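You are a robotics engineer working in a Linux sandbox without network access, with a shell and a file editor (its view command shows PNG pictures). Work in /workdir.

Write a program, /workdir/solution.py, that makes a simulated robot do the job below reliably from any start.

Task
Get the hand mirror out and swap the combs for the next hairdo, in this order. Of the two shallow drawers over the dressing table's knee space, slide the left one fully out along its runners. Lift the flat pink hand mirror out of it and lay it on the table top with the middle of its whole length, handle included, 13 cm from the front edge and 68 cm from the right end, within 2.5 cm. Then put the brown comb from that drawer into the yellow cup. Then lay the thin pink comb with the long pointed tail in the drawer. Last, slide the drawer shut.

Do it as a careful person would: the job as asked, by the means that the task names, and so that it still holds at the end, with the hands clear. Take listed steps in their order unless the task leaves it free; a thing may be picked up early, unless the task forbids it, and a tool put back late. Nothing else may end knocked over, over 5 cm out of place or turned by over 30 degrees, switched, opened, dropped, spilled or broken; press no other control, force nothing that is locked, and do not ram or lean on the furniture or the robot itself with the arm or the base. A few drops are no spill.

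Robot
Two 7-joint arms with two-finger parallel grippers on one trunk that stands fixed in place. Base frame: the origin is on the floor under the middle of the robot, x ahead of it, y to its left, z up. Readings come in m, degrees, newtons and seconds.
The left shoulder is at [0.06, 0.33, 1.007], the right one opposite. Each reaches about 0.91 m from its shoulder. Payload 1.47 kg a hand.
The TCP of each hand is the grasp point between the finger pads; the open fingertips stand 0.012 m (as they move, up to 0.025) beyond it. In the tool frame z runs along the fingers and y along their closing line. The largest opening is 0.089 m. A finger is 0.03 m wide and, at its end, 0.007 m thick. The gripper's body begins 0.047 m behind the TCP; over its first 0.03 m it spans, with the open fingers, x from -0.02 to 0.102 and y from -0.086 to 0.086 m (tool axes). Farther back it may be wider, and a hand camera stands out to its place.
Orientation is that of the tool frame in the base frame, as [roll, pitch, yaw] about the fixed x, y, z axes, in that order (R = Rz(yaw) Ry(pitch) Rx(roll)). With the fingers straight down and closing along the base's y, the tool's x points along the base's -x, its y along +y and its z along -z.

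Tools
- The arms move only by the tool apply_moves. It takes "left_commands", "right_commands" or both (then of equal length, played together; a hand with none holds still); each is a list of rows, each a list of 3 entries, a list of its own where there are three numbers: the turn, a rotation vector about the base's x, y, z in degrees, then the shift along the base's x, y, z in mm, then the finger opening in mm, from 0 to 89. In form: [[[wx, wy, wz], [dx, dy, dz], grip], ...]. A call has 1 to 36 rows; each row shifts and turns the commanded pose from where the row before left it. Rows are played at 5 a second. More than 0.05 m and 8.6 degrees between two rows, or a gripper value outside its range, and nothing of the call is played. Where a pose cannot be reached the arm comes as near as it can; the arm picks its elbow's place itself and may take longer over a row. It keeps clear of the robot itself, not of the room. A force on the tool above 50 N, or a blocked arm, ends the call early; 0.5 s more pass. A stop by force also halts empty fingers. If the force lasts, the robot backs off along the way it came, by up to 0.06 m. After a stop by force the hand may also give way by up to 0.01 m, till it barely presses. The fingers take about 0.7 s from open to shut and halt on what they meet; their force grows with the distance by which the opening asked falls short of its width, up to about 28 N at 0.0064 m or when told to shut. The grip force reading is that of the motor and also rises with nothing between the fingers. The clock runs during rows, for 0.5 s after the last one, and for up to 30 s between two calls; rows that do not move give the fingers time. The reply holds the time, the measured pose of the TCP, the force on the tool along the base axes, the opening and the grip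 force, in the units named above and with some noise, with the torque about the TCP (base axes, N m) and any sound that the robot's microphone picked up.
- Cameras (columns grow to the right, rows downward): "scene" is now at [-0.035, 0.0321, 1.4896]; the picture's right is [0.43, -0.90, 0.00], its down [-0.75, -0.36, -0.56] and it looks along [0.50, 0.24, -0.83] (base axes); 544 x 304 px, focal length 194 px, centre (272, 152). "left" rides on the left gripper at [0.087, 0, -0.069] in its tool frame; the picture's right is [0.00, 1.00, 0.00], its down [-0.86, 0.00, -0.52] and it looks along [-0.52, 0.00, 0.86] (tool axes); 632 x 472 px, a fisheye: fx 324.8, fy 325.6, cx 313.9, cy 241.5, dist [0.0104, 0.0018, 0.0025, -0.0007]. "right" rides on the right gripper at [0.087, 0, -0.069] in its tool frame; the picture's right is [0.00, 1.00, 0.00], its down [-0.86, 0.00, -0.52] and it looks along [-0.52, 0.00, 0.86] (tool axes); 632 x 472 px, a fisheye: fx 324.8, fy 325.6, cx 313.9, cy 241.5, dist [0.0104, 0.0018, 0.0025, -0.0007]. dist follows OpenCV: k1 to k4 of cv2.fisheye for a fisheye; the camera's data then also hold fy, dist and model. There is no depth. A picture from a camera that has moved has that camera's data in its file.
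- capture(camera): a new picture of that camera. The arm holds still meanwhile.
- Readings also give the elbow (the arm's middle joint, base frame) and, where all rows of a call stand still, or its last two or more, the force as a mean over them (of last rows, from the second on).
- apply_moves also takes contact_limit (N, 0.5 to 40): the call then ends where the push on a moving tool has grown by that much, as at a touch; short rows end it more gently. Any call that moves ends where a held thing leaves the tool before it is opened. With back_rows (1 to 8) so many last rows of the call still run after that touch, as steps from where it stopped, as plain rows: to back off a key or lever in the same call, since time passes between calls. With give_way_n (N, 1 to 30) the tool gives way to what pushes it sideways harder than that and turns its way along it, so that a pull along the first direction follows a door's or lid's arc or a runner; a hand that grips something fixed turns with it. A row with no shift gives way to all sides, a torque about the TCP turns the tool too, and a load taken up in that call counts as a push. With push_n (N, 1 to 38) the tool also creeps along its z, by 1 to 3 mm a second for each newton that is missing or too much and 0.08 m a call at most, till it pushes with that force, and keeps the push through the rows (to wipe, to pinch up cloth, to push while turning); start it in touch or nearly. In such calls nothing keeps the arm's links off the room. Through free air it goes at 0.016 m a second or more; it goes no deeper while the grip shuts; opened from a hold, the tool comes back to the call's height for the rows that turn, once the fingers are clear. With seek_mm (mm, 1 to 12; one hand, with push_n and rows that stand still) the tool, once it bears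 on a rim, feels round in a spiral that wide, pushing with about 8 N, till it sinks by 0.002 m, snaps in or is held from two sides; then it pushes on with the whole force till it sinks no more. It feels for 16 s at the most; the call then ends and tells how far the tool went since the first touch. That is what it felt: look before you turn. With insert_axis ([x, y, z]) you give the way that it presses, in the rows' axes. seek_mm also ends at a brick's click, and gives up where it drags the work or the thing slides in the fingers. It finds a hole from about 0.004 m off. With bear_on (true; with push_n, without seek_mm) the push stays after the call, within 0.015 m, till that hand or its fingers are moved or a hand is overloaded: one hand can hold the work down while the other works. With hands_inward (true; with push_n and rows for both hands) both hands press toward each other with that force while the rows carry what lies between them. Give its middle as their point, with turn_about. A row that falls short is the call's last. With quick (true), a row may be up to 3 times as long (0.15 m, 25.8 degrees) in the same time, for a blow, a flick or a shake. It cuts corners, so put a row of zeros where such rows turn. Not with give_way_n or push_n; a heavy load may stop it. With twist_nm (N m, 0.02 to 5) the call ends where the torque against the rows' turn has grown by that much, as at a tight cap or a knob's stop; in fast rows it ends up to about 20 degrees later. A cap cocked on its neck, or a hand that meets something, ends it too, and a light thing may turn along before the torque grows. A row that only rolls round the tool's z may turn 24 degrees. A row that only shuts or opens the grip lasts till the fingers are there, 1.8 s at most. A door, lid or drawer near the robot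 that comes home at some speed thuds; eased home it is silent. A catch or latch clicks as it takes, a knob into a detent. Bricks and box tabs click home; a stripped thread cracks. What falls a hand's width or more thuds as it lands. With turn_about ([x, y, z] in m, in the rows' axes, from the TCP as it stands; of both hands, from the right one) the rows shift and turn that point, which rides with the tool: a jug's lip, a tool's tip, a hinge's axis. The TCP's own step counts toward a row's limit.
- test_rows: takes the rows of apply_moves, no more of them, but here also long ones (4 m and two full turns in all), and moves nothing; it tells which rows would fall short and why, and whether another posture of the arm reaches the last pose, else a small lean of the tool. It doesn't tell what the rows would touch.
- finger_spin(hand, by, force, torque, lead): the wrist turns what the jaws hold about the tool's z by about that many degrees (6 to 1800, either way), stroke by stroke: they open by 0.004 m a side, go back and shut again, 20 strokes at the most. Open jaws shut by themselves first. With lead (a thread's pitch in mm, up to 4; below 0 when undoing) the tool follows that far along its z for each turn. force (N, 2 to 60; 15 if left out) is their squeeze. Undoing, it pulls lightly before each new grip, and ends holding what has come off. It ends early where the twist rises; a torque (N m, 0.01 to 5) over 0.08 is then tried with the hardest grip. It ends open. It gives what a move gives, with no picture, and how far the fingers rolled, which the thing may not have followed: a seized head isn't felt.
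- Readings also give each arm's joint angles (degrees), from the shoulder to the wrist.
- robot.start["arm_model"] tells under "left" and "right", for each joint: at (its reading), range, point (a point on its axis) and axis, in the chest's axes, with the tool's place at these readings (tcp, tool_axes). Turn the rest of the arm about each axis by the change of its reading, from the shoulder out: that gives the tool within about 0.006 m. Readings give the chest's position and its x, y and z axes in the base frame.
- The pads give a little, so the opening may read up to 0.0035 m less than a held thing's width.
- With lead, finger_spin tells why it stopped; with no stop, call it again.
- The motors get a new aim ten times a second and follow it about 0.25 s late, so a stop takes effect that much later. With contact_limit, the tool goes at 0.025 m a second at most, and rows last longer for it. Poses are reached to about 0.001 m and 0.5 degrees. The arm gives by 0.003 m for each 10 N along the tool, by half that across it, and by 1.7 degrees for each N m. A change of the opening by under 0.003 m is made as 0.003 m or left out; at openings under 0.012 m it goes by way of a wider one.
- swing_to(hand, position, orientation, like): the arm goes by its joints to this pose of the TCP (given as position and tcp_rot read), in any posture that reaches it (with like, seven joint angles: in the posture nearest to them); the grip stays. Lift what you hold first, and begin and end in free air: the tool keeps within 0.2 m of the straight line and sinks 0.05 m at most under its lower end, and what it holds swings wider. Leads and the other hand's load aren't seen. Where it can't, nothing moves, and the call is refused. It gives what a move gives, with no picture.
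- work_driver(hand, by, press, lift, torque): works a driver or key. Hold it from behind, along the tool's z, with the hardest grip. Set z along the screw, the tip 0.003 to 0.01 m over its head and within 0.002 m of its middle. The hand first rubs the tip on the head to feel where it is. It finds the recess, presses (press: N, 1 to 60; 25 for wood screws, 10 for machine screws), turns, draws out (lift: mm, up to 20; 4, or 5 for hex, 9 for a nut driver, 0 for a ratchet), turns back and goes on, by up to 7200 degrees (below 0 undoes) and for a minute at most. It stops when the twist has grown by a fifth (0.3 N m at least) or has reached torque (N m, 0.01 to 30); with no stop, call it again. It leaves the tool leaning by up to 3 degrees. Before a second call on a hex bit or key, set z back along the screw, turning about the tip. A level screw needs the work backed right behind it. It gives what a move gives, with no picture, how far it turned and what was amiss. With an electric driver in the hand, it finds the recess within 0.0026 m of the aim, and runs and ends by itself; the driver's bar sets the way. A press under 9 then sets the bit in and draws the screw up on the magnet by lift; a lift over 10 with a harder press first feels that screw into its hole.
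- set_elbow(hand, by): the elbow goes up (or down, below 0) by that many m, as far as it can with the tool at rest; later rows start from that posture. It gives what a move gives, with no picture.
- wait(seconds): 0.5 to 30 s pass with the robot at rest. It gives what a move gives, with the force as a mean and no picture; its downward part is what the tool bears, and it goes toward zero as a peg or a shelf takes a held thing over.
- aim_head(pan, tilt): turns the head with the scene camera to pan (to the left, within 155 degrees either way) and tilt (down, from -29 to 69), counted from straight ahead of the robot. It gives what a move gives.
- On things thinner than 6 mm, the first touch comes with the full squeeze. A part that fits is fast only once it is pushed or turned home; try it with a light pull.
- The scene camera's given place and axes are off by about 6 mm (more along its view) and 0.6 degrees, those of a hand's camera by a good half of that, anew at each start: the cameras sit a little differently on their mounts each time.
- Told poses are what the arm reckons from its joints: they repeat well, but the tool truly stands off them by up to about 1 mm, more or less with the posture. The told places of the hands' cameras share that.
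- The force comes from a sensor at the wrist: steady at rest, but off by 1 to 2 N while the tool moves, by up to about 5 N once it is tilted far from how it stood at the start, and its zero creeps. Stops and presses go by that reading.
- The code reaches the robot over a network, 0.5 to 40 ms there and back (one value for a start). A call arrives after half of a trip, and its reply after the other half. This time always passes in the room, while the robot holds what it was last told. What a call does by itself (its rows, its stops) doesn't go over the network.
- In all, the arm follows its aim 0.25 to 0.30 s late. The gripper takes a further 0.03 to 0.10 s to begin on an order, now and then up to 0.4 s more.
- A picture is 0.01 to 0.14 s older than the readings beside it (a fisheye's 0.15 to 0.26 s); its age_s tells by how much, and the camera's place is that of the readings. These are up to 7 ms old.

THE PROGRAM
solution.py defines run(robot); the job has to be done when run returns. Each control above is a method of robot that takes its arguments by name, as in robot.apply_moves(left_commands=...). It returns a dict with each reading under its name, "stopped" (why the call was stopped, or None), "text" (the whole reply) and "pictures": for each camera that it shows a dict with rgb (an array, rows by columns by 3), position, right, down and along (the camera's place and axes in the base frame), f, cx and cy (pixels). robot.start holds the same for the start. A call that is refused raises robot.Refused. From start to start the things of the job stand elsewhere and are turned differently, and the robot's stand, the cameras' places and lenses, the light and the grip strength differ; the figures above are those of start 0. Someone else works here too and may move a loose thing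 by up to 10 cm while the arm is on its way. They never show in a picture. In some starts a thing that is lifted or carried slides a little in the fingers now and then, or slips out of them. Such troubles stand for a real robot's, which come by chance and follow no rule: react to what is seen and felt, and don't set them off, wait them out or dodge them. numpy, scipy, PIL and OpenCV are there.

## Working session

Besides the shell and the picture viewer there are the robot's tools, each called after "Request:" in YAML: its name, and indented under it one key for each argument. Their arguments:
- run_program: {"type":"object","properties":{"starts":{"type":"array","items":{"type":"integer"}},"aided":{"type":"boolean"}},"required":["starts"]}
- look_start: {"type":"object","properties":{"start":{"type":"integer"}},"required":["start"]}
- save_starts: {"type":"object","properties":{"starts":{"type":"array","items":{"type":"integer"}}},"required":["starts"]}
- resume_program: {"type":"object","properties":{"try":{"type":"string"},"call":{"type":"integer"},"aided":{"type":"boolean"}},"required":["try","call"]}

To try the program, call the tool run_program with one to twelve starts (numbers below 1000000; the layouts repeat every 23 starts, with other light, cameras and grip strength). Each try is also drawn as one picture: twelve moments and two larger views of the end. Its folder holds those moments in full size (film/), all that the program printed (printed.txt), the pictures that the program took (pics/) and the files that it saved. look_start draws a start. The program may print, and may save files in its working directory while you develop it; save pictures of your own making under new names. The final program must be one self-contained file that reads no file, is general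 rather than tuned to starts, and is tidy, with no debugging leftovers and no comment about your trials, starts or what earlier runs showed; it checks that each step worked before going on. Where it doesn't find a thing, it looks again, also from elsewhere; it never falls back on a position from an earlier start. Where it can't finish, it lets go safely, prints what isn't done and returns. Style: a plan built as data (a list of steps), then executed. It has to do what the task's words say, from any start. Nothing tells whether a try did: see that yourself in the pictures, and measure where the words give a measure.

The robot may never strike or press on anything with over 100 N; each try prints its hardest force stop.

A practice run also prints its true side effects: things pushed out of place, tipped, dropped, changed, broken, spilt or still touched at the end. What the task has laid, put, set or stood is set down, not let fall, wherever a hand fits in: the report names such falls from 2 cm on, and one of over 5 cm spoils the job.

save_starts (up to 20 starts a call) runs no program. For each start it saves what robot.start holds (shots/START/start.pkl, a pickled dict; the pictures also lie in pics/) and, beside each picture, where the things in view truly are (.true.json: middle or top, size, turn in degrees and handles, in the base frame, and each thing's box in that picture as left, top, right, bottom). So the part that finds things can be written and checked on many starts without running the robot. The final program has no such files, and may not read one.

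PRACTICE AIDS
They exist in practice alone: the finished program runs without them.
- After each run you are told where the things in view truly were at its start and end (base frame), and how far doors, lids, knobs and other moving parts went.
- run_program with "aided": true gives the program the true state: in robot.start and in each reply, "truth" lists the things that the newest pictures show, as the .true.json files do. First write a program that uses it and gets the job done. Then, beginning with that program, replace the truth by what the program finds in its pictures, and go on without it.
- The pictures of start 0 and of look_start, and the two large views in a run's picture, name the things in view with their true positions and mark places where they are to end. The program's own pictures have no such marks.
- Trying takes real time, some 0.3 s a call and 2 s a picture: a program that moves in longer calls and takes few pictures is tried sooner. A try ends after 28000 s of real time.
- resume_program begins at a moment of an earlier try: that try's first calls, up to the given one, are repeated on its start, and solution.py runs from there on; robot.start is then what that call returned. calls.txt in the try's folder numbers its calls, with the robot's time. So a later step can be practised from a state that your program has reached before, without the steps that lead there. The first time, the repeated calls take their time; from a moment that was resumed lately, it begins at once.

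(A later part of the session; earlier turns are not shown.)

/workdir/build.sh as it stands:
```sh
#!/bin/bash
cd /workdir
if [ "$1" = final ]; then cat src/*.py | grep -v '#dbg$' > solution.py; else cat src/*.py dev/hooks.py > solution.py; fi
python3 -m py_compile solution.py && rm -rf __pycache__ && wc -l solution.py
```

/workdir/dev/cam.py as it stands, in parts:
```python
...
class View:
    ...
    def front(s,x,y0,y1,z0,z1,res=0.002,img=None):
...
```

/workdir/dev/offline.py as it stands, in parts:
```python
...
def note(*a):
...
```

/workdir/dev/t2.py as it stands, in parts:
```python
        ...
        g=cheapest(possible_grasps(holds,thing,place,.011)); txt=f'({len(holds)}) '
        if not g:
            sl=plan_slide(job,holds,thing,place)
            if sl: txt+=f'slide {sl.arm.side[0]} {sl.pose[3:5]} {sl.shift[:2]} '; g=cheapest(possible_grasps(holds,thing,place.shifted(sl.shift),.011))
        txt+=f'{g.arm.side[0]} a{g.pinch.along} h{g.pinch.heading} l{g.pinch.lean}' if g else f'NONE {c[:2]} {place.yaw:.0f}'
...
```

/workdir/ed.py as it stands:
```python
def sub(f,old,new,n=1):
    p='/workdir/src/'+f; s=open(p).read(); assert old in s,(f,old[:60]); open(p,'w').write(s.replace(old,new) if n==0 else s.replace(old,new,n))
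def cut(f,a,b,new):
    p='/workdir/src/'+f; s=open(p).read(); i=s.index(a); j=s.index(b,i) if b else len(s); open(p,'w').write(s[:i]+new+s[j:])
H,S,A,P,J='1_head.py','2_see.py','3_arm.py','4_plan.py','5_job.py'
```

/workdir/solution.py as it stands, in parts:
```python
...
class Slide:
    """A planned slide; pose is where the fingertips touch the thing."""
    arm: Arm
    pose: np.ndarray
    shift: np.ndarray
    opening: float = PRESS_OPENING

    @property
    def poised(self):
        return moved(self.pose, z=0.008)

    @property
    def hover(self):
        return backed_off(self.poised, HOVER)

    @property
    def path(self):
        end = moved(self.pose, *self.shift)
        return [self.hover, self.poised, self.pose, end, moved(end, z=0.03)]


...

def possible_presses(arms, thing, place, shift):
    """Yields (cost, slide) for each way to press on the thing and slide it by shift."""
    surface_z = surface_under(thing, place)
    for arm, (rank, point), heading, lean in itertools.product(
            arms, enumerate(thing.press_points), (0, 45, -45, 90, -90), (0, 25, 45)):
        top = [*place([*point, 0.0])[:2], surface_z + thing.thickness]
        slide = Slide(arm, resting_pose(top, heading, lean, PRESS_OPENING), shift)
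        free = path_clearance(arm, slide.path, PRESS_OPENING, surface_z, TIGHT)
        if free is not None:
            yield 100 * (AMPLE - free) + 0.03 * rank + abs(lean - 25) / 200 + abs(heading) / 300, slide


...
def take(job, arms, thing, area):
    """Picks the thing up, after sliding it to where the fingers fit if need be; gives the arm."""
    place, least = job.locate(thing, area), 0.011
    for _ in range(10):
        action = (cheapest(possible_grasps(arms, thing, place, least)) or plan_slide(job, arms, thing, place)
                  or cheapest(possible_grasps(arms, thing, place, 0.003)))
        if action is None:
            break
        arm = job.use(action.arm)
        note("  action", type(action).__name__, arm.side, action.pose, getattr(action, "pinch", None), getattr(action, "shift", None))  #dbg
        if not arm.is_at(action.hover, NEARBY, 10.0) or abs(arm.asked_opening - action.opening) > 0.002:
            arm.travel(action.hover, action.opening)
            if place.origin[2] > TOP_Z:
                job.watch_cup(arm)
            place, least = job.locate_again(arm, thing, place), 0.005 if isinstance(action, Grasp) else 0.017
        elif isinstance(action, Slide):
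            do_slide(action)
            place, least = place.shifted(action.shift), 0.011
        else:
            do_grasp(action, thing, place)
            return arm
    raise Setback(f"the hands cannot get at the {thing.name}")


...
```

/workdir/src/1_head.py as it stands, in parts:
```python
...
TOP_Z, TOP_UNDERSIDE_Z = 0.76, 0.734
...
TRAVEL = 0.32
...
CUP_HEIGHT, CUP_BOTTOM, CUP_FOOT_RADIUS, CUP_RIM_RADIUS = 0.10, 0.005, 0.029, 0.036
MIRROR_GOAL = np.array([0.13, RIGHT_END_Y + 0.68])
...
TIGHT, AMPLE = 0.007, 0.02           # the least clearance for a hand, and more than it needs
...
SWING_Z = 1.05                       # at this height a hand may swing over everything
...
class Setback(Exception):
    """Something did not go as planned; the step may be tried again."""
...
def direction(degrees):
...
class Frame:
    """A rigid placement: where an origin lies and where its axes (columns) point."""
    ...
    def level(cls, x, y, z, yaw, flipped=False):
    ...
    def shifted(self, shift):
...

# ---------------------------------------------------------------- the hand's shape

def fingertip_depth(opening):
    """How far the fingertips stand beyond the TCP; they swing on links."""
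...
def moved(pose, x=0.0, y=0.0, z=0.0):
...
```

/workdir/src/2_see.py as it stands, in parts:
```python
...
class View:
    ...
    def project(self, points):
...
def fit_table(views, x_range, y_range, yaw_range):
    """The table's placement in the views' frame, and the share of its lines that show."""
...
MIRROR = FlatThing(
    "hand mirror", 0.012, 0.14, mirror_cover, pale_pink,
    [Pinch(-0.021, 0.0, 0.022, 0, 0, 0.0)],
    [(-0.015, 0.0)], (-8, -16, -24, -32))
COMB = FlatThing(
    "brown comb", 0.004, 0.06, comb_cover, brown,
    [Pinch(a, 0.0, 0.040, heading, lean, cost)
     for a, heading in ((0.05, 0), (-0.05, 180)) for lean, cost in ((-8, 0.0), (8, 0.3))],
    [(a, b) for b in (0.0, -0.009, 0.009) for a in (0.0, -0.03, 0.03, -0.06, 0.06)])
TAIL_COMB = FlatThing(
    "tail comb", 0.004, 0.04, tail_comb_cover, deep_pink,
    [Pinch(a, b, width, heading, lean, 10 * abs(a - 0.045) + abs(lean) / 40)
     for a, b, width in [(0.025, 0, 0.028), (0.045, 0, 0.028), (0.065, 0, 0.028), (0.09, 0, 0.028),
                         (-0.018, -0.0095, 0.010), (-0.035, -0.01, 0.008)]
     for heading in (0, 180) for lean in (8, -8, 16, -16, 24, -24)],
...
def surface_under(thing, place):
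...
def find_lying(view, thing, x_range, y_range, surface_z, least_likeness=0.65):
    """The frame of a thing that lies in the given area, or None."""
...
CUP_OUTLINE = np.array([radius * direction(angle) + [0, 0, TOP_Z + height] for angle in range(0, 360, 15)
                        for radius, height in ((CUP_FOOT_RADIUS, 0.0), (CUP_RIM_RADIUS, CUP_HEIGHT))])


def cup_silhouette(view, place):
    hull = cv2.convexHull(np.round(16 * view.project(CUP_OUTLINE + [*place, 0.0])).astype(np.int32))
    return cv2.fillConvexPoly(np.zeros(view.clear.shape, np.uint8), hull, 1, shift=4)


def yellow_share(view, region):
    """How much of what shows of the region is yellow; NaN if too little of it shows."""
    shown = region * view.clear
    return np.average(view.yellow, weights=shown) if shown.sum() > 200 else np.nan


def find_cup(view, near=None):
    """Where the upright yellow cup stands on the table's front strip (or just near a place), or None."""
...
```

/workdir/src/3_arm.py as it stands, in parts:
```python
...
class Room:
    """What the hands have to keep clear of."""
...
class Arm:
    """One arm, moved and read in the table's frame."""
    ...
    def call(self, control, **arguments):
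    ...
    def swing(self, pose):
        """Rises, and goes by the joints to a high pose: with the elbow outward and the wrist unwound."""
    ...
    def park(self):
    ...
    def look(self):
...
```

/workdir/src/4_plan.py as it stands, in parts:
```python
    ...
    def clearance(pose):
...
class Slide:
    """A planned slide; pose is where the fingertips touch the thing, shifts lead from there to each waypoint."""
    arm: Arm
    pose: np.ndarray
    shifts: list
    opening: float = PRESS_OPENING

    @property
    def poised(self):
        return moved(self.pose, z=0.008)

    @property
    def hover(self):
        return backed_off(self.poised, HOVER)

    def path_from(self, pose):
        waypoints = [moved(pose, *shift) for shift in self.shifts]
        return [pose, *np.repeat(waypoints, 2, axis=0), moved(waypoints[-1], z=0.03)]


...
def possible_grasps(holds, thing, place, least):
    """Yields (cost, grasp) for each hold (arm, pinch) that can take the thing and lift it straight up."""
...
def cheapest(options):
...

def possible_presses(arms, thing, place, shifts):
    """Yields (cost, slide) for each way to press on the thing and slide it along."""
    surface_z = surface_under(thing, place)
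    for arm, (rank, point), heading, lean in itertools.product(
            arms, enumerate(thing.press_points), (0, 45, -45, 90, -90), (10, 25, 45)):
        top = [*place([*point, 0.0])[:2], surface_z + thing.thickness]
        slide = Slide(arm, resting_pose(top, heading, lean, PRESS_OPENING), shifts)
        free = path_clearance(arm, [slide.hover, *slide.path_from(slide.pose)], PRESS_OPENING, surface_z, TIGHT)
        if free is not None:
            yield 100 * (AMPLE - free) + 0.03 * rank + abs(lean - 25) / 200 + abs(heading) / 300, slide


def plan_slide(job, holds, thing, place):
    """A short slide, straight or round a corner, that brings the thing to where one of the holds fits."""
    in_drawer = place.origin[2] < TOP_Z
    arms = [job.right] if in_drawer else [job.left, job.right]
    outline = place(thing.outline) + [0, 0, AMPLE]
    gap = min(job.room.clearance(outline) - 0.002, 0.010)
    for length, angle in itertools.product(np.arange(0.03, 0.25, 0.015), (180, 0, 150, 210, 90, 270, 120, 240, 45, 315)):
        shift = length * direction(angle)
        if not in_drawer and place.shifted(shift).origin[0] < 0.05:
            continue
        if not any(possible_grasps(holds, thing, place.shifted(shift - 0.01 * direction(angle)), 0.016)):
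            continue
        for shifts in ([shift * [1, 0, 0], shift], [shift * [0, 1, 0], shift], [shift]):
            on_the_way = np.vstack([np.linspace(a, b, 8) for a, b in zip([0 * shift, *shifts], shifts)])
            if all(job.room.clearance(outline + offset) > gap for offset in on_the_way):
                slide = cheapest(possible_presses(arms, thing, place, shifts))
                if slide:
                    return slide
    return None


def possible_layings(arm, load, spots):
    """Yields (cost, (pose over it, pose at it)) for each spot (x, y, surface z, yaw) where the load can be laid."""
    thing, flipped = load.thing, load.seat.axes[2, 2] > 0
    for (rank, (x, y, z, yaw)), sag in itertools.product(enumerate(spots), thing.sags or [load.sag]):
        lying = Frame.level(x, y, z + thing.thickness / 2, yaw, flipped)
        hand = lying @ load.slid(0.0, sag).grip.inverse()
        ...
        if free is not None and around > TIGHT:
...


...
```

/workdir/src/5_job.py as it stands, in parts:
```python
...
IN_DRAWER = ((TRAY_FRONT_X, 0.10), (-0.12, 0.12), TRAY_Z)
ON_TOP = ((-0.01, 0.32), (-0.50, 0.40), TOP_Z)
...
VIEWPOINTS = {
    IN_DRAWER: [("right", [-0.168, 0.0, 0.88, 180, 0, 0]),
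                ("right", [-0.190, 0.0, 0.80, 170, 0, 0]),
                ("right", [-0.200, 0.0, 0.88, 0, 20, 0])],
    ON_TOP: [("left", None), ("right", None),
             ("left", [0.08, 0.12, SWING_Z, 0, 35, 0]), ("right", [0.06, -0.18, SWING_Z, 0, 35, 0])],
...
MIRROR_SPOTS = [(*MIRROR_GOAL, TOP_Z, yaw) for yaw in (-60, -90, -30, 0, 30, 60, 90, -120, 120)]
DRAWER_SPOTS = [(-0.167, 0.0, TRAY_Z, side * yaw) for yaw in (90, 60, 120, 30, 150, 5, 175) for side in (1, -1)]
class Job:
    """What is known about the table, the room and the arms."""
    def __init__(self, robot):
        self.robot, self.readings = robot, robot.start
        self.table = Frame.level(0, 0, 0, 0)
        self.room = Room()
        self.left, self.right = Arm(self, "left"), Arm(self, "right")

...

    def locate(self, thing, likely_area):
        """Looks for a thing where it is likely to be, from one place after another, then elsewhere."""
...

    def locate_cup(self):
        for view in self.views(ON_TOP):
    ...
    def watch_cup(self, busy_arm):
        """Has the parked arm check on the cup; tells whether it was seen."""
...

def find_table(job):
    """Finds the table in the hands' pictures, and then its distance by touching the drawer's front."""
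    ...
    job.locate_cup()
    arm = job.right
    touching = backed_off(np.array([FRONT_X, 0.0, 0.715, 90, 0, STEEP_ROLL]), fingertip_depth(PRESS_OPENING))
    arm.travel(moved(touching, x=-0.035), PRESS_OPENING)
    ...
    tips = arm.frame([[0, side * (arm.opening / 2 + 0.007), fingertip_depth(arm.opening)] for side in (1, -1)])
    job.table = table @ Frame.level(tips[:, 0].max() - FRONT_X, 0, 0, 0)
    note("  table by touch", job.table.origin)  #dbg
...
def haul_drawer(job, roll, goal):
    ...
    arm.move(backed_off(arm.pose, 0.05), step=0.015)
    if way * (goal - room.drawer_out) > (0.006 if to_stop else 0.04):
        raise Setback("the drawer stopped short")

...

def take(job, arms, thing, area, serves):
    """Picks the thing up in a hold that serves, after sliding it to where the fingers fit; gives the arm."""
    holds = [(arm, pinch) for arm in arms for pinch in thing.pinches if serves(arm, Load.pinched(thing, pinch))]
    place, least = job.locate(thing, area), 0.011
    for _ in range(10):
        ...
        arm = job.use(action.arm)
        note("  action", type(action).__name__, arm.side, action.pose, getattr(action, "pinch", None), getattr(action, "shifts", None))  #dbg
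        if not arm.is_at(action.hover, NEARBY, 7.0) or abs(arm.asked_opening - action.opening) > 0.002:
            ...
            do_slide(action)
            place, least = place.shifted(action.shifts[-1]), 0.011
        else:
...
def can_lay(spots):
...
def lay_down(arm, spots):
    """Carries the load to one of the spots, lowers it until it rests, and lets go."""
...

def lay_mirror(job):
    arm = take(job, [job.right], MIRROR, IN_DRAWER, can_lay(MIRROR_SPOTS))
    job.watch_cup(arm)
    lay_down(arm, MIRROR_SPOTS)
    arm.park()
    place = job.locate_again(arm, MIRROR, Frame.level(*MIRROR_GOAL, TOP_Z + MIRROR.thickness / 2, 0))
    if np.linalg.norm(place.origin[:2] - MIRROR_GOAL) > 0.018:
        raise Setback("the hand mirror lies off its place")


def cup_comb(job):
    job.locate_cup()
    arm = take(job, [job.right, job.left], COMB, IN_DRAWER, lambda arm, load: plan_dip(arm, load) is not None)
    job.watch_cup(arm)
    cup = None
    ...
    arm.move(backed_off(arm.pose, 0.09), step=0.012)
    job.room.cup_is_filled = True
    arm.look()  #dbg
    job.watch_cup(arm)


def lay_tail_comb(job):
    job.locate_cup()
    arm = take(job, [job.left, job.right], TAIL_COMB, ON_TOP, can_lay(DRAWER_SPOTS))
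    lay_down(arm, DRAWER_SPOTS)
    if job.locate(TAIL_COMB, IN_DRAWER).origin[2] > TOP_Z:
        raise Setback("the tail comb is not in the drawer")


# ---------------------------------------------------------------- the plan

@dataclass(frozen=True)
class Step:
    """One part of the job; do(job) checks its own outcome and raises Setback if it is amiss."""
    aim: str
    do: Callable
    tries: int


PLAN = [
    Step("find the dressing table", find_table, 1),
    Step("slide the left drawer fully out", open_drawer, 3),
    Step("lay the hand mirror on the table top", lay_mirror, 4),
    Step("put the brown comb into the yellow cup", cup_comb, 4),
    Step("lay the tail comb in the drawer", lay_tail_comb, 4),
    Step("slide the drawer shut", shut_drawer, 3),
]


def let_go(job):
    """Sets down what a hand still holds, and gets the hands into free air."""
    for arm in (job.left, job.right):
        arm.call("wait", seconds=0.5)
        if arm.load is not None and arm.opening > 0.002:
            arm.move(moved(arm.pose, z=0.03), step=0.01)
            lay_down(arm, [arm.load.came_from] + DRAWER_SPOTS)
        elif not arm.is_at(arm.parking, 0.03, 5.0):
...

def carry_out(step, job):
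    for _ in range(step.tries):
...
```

```bash
cd /workdir && sed -i 's/sl.shift\[:2\]/np.ravel(np.array(sl.shifts)[:,:2])/; s/place.shifted(sl.shift)/place.shifted(sl.shifts[-1])/' dev/t2.py && python3 - <<'EOF'
from ed import *
cut(S,'def cup_silhouette(','def yellow_share(','''def cup_silhouette(view, place, outline=CUP_OUTLINE):
    hull = cv2.convexHull(np.round(16 * view.project(outline + [*place, 0.0])).astype(np.int32))
    return cv2.fillConvexPoly(np.zeros(view.clear.shape, np.uint8), hull, 1, shift=4)


''')
sub(S,"(CUP_RIM_RADIUS, CUP_HEIGHT))])\n","(CUP_RIM_RADIUS, CUP_HEIGHT))])\nCUP_MOUTH = CUP_OUTLINE[1::2] * [0.85, 0.85, 1.0]\n")
sub(H,'''

# ---------------------------------------------------------------- the hand's shape''','''

BASE = Frame.level(0, 0, 0, 0)


# ---------------------------------------------------------------- the hand's shape''')
sub(J,'''        self.table = Frame.level(0, 0, 0, 0)
        self.room = Room()
''','''        self.table = BASE
        self.room = Room()
        self.whereabouts = {MIRROR: IN_DRAWER, COMB: IN_DRAWER, TAIL_COMB: ON_TOP}
''')
cut(J,'    def locate(self','    def locate_cup(','''    def locate(self, thing):
        """Looks for a thing where it is likely to be, from one place after another, then elsewhere."""
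        for area in sorted(VIEWPOINTS, key=lambda area: area != self.whereabouts[thing]):
            for view in self.views(area):
                place = find_lying(view, thing, *area)
                if place is not None:
                    self.whereabouts[thing] = area
                    return place
        raise Setback(f"the {thing.name} is not to be seen")

    def locate_again(self, arm, thing, place):
        """Looks from where the arm is whether the thing is still there; searches if it is not."""
        around = [(middle - 0.03, middle + 0.03) for middle in place.origin[:2]]
        return find_lying(arm.look(), thing, *around, surface_under(thing, place), 0.55) or self.locate(thing)

''')
cut(J,'def find_table(','    arm = job.right\n    touching','''def table_views(job):
    yield [arm.view(job.robot.start) for arm in job.arms]
    for x, y, heading in ((0.33, 0.18, 170), (0.28, 0.30, 150)):
        for arm in job.arms:
            arm.swing(np.array([x, y * arm.outward, SWING_Z, -heading * arm.outward, 0, 0]))
        yield [arm.look() for arm in job.arms]


def find_table(job):
    for views in table_views(job):
        table, share = fit_table(views, (0.45, 0.85), (-0.15, 0.35), (-10, 10))
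        note("  table", table.origin, table.yaw, share)  #dbg
        if share > 0.25:
            job.table = table
            return


def feel_for_front(job):
    """Corrects the table's distance by a light touch on the drawer's front."""
    job.left.park()
    job.locate_cup()
''')
sub(J,"job.table = table @ Frame.level(tips","job.table = job.table @ Frame.level(tips")
sub(J,'''    if way * (goal - room.drawer_out) > (0.006 if to_stop else 0.04):
''','''    if way * (goal - room.drawer_out) > 0.04:
''')
sub(J,"def take(job, arms, thing, area, serves):","def take(job, arms, thing, serves):")
sub(J,"job.locate(thing, area), 0.011","job.locate(thing), 0.011")
cut(J,'def lay_mirror(','def cup_comb(','''def lay_mirror(job):
    arm = take(job, [job.right], MIRROR, can_lay(MIRROR_SPOTS))
    job.watch_cup(arm)
    lay_down(arm, MIRROR_SPOTS)
    job.whereabouts[MIRROR] = ON_TOP


def mirror_is_in_place(job):
    job.right.park()
    place = job.locate_again(job.right, MIRROR, Frame.level(*MIRROR_GOAL, TOP_Z + MIRROR.thickness / 2, 0))
    return np.linalg.norm(place.origin[:2] - MIRROR_GOAL) < 0.018


''')
sub(J,"COMB, IN_DRAWER, lambda","COMB, lambda")
sub(J,'''    job.room.cup_is_filled = True
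    arm.look()  #dbg
    job.watch_cup(arm)
''','''    job.room.cup_is_filled = True


def comb_is_in_cup(job):
    """True if the cup stands upright and, from some side, the comb covers part of its mouth."""
    def shows_comb(view):
        cup = find_cup(view)
        note("  mouth", cup is not None and yellow_share(view, cup_silhouette(view, cup, CUP_MOUTH)))  #dbg
        return cup is not None and yellow_share(view, cup_silhouette(view, cup, CUP_MOUTH)) < 0.7

    job.room.cup_is_filled = any(map(shows_comb, job.views(ON_TOP)))
    return job.room.cup_is_filled
''')
cut(J,'def lay_tail_comb(','def let_go(','''def lay_tail_comb(job):
    job.locate_cup()
    lay_down(take(job, [job.left, job.right], TAIL_COMB, can_lay(DRAWER_SPOTS)), DRAWER_SPOTS)
    job.whereabouts[TAIL_COMB] = IN_DRAWER


def park_arms(job):
    for arm in job.arms:
        arm.park()


# ---------------------------------------------------------------- the plan

@dataclass(frozen=True)
class Step:
    """One part of the job. do raises Setback if it notices something amiss; is_done has the last word."""
    aim: str
    do: Callable
    is_done: Callable = None
    tries: int = 4


PLAN = [
    Step("find the dressing table", find_table, lambda job: job.table is not BASE, tries=1),
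    Step("feel for the drawer's front", feel_for_front),
    Step("slide the left drawer fully out", open_drawer, lambda job: job.room.drawer_out > TRAVEL - 0.006),
    Step("lay the hand mirror on the table top", lay_mirror, mirror_is_in_place),
    Step("put the brown comb into the yellow cup", cup_comb, comb_is_in_cup),
    Step("lay the tail comb in the drawer", lay_tail_comb, lambda job: job.locate(TAIL_COMB).origin[2] < TOP_Z),
    Step("slide the drawer shut", shut_drawer, lambda job: job.room.drawer_out < 0.005),
    Step("take the hands clear", park_arms),
]


''')
sub(J,'''    for arm in (job.left, job.right):
        arm.call("wait"''','''    if job.table is BASE:
        return
    for arm in job.arms:
        arm.call("wait"''')
sub(J,'self.left, self.right = Arm(self, "left"), Arm(self, "right")','self.arms = self.left, self.right = Arm(self, "left"), Arm(self, "right")')
sub(P,"else [job.left, job.right]","else job.arms")
cut(J,'def carry_out(',None,'''def attempt(action, job, aim):
    """Runs an action or a check; tells whether it went through and found nothing amiss."""
    try:
        outcome = action(job)
    except (Setback, job.robot.Refused) as trouble:
        print(f"Trying to {aim}: {trouble}.")
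        note("SETBACK", aim, trouble)  #dbg
        return False
    return outcome is None or bool(outcome)


def carry_out(step, job):
    for _ in range(step.tries):
        note("STEP", step.aim)  #dbg
        went_well = attempt(step.do, job, step.aim)
        if not went_well and not any(attempt(let_go, job, "let go") for _ in range(3)):
            return False
        if attempt(step.is_done, job, "check the outcome") if step.is_done else went_well:
            return True
    return False


def run(robot):
    job = Job(robot)
    for number, step in enumerate(PLAN):
        if not carry_out(step, job):
            attempt(let_go, job, "let go")
            print("Not done: " + "; ".join(rest.aim for rest in PLAN[number:]) + ".")
            return
    print("The job is done.")
''')
EOF
python3 dev/t2.py 0 2 4 5 7 9 12 13 18 19; ./build.sh
```

```text
0 (1) slide r [ 0. 45.] [-0.075 0. -0.075 0. ] r a-0.021 h0 l0 lay [-60. 8.] | (8) slide r [ 0. 10.] [0.06 0. 0.06 0. ] r a-0.05 h180 l8 | (124) slide l [-45. 25.] [-0.026 0. -0.026 0.015] l a0.065 h0 l-8 lay [-90. -8.] 4s
2 (1) r a-0.021 h0 l0 lay [-60. 8.] | (8) slide r [-45. 45.] [-0.117 0. -0.117 0.067] r a0.05 h0 l-8 | (136) l a0.045 h0 l16 lay [-90. 16.] 4s
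4 (1) slide r [ 0. 10.] [0.045 0. 0.045 0. ] r a-0.021 h0 l0 lay [-60. 8.] | (8) r a-0.05 h180 l8 | (128) l a0.045 h0 l8 lay [-90. 8.] 4s
5 (1) r a-0.021 h0 l0 lay [-60. 8.] | (8) slide r [ 0. 45.] [-0.06 0. -0.06 0. ] r a0.05 h0 l8 | (124) slide l [-45. 25.] [0.045 0. 0.045 0. ] l a-0.035 h0 l8 lay [-90. 8.] 5s
7 (1) r a-0.021 h0 l0 lay [-60. 8.] | (8) slide r [ 0. 45.] [-0.06 0. -0.06 0. ] r a-0.05 h180 l8 | (124) slide l [-45. 25.] [0.03 0. 0.03 0. ] l a-0.035 h180 l-8 lay [-90. -8.] 5s
9 (1) r a-0.021 h0 l0 lay [-30. 8.] | (8) slide r [ 0. 45.] [-0.105 0. -0.105 0. ] r a0.05 h0 l8 | (124) slide l [-45. 25.] [-0.045 0. -0.045 0. ] l a0.025 h0 l24 lay [-60. 24.] 4s
12 (1) r a-0.021 h0 l0 lay [-30. 8.] | (8) slide r [ 0. 45.] [-0.06 0. -0.06 0. ] r a-0.05 h180 l8 | (124) slide l [ 0. 25.] [-0. 0.067 -0.117 0.067] l a0.045 h0 l8 lay [-90. 8.] 5s
13 (1) r a-0.021 h0 l0 lay [-60. 8.] | (8) slide r [ 0. 45.] [-0.026 -0. -0.026 -0.015] r a0.05 h0 l8 | (136) l a-0.035 h0 l24 lay [-90. 24.] 4s
18 (1) slide r [ 0. 10.] [0.03 0. 0.03 0. ] r a-0.021 h0 l0 lay [-30. 8.] | (8) slide r [ 0. 45.] [-0.045 0. -0.045 0. ] r a0.05 h0 l8 | (136) NONE [0.198 0.097] 89 6s
19 (1) r a-0.021 h0 l0 lay [-60. 8.] | (8) slide r [ 0. 45.] [-0.105 0. -0.105 0. ] r a0.05 h0 l8 | (136) l a0.09 h0 l-16 lay [-90. -16.] 4s
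1337 solution.py
```

```bash
cd /workdir && sed -i 's/np.ravel(np.array(sl.shifts)\[:,:2\])/sl.shift[:2]/; s/place.shifted(sl.shifts\[-1\])/place.shifted(sl.shift)/' dev/t2.py && python3 - <<'EOF'
from ed import *
sub(P,", shifts lead from there to each waypoint.",".")
sub(P,"    shifts: list\n","    shift: np.ndarray\n")
sub(P,'''        waypoints = [moved(pose, *shift) for shift in self.shifts]
        return [pose, *np.repeat(waypoints, 2, axis=0), moved(waypoints[-1], z=0.03)]''','''        end = moved(pose, *self.shift)
        return [pose, end, end, moved(end, z=0.03)]''')
sub(P,"def possible_presses(arms, thing, place, shifts):","def possible_presses(arms, thing, place, shift):")
sub(P,"PRESS_OPENING), shifts)","PRESS_OPENING), shift)")
cut(P,'def plan_slide(','def possible_layings(','''def free_shifts(room, thing, place, lengths):
    """Yields the shifts by which the thing can slide without meeting anything; from under the top, straight out."""
    outline = place(thing.outline) + [0, 0, AMPLE]
    gap = min(room.clearance(outline) - 0.002, 0.010)
    on_top = place.origin[2] > TOP_Z
    angles = (180, 0, 150, 210, 90, 270, 120, 240, 45, 315) if on_top or outline[:, 0].max() < 0 else (180,)
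    for length, angle in itertools.product(lengths, angles):
        shift = length * direction(angle)
        stays_on = not on_top or place.shifted(shift).origin[0] > 0.05
        if stays_on and all(room.clearance(outline + offset) > gap for offset in np.linspace(0, shift, 9)):
            yield shift


def plan_slide(job, holds, thing, place, may_take_two=True):
    """A short slide, or the first of two, to bring the thing to where one of the holds fits."""
    def press(shift):
        return cheapest(possible_presses(job.arms if place.origin[2] > TOP_Z else [job.right], thing, place, shift))

    for shift in free_shifts(job.room, thing, place, np.arange(0.03, 0.2, 0.015)):
        falling_short = place.shifted(shift * (1 - 0.01 / np.linalg.norm(shift)))
        slide = any(possible_grasps(holds, thing, falling_short, 0.016)) and press(shift)
        if slide:
            return slide
    for shift in free_shifts(job.room, thing, place, (0.04, 0.08, 0.12, 0.16) if may_take_two else ()):
        slide = press(shift)
        if slide and plan_slide(job, holds, thing, place.shifted(0.9 * shift), may_take_two=False):
            return slide
    return None


''')
sub(J,"place.shifted(action.shifts[-1])","place.shifted(action.shift)"); sub(J,'getattr(action, "shifts", None)','getattr(action, "shift", None)')
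s=open('/workdir/dev/t2.py').read()
s=s.replace("        if not g:\n","        for _ in range(3):\n            if g: break\n").replace("g=cheapest(possible_grasps(holds,thing,place.shifted(sl.shift),.011))","place=place.shifted(.92*sl.shift); g=cheapest(possible_grasps(holds,thing,place,.011))\n            else: break")
open('/workdir/dev/t2.py','w').write(s)
EOF
python3 dev/t2.py 0 1 2 5 7 9 12 13 14 18; ./build.sh
```

```text
0 (1) slide r [ 0. 45.] [-0.075 0. ] r a-0.021 h0 l0 lay [-60. 8.] | (8) slide r [ 0. 10.] [0.06 0. ] r a-0.05 h180 l8 | (124) slide l [ 0. 10.] [-0.026 0.015] l a0.065 h0 l8 lay [-90. 8.] 4s
1 (1) slide r [ 0. 10.] [0.03 0. ] r a-0.021 h0 l0 lay [-60. 8.] | (8) slide r [45. 25.] [-0.105 0. ] r a-0.05 h180 l-8 | (136) l a0.045 h0 l8 lay [-90. 8.] 4s
2 (1) r a-0.021 h0 l0 lay [-60. 8.] | (8) slide r [-45. 45.] [-0.12 0. ] slide r [-45. 45.] [0. 0.075] r a0.05 h0 l-8 | (136) l a0.045 h0 l16 lay [-90. 16.] 6s
5 (1) r a-0.021 h0 l0 lay [-60. 8.] | (8) slide r [ 0. 45.] [-0.06 0. ] r a0.05 h0 l8 | (124) slide l [-45. 25.] [0.045 0. ] l a-0.035 h0 l8 lay [-90. 8.] 4s
7 (1) r a-0.021 h0 l0 lay [-60. 8.] | (8) slide r [ 0. 45.] [-0.06 0. ] r a-0.05 h180 l8 | (124) slide l [-45. 25.] [0.03 0. ] l a-0.035 h180 l-8 lay [-90. -8.] 4s
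9 (1) r a-0.021 h0 l0 lay [-30. 8.] | (8) slide r [ 0. 45.] [-0.105 0. ] r a-0.05 h180 l8 | (124) slide l [-45. 25.] [-0.045 0. ] l a-0.035 h0 l8 lay [-90. 8.] 4s
12 (1) r a-0.021 h0 l0 lay [-30. 8.] | (8) slide r [ 0. 45.] [-0.06 0. ] r a-0.05 h180 l8 | (124) slide l [ 0. 25.] [-0.067 0.117] l a0.045 h0 l16 lay [-90. 16.] 5s
13 (1) r a-0.021 h0 l0 lay [-60. 8.] | (8) slide r [ 0. 45.] [-0.026 -0.015] r a0.05 h0 l8 | (136) l a-0.035 h0 l24 lay [-90. 24.] 4s
14 (1) r a-0.021 h0 l0 lay [-30. 8.] | (8) slide r [ 0. 45.] [-0.045 0. ] r a-0.05 h180 l8 | (124) l a0.045 h0 l16 lay [-90. 16.] 4s
18 (1) slide r [ 0. 10.] [0.03 0. ] r a-0.021 h0 l0 lay [-30. 8.] | (8) slide r [ 0. 45.] [-0.045 0. ] r a-0.05 h180 l8 | (136) slide l [ 0. 25.] [0. 0.08] slide l [ 0. 25.] [-0.091 0.052] l a0.045 h0 l8 lay [-90. 8.] 7s
1346 solution.py
```

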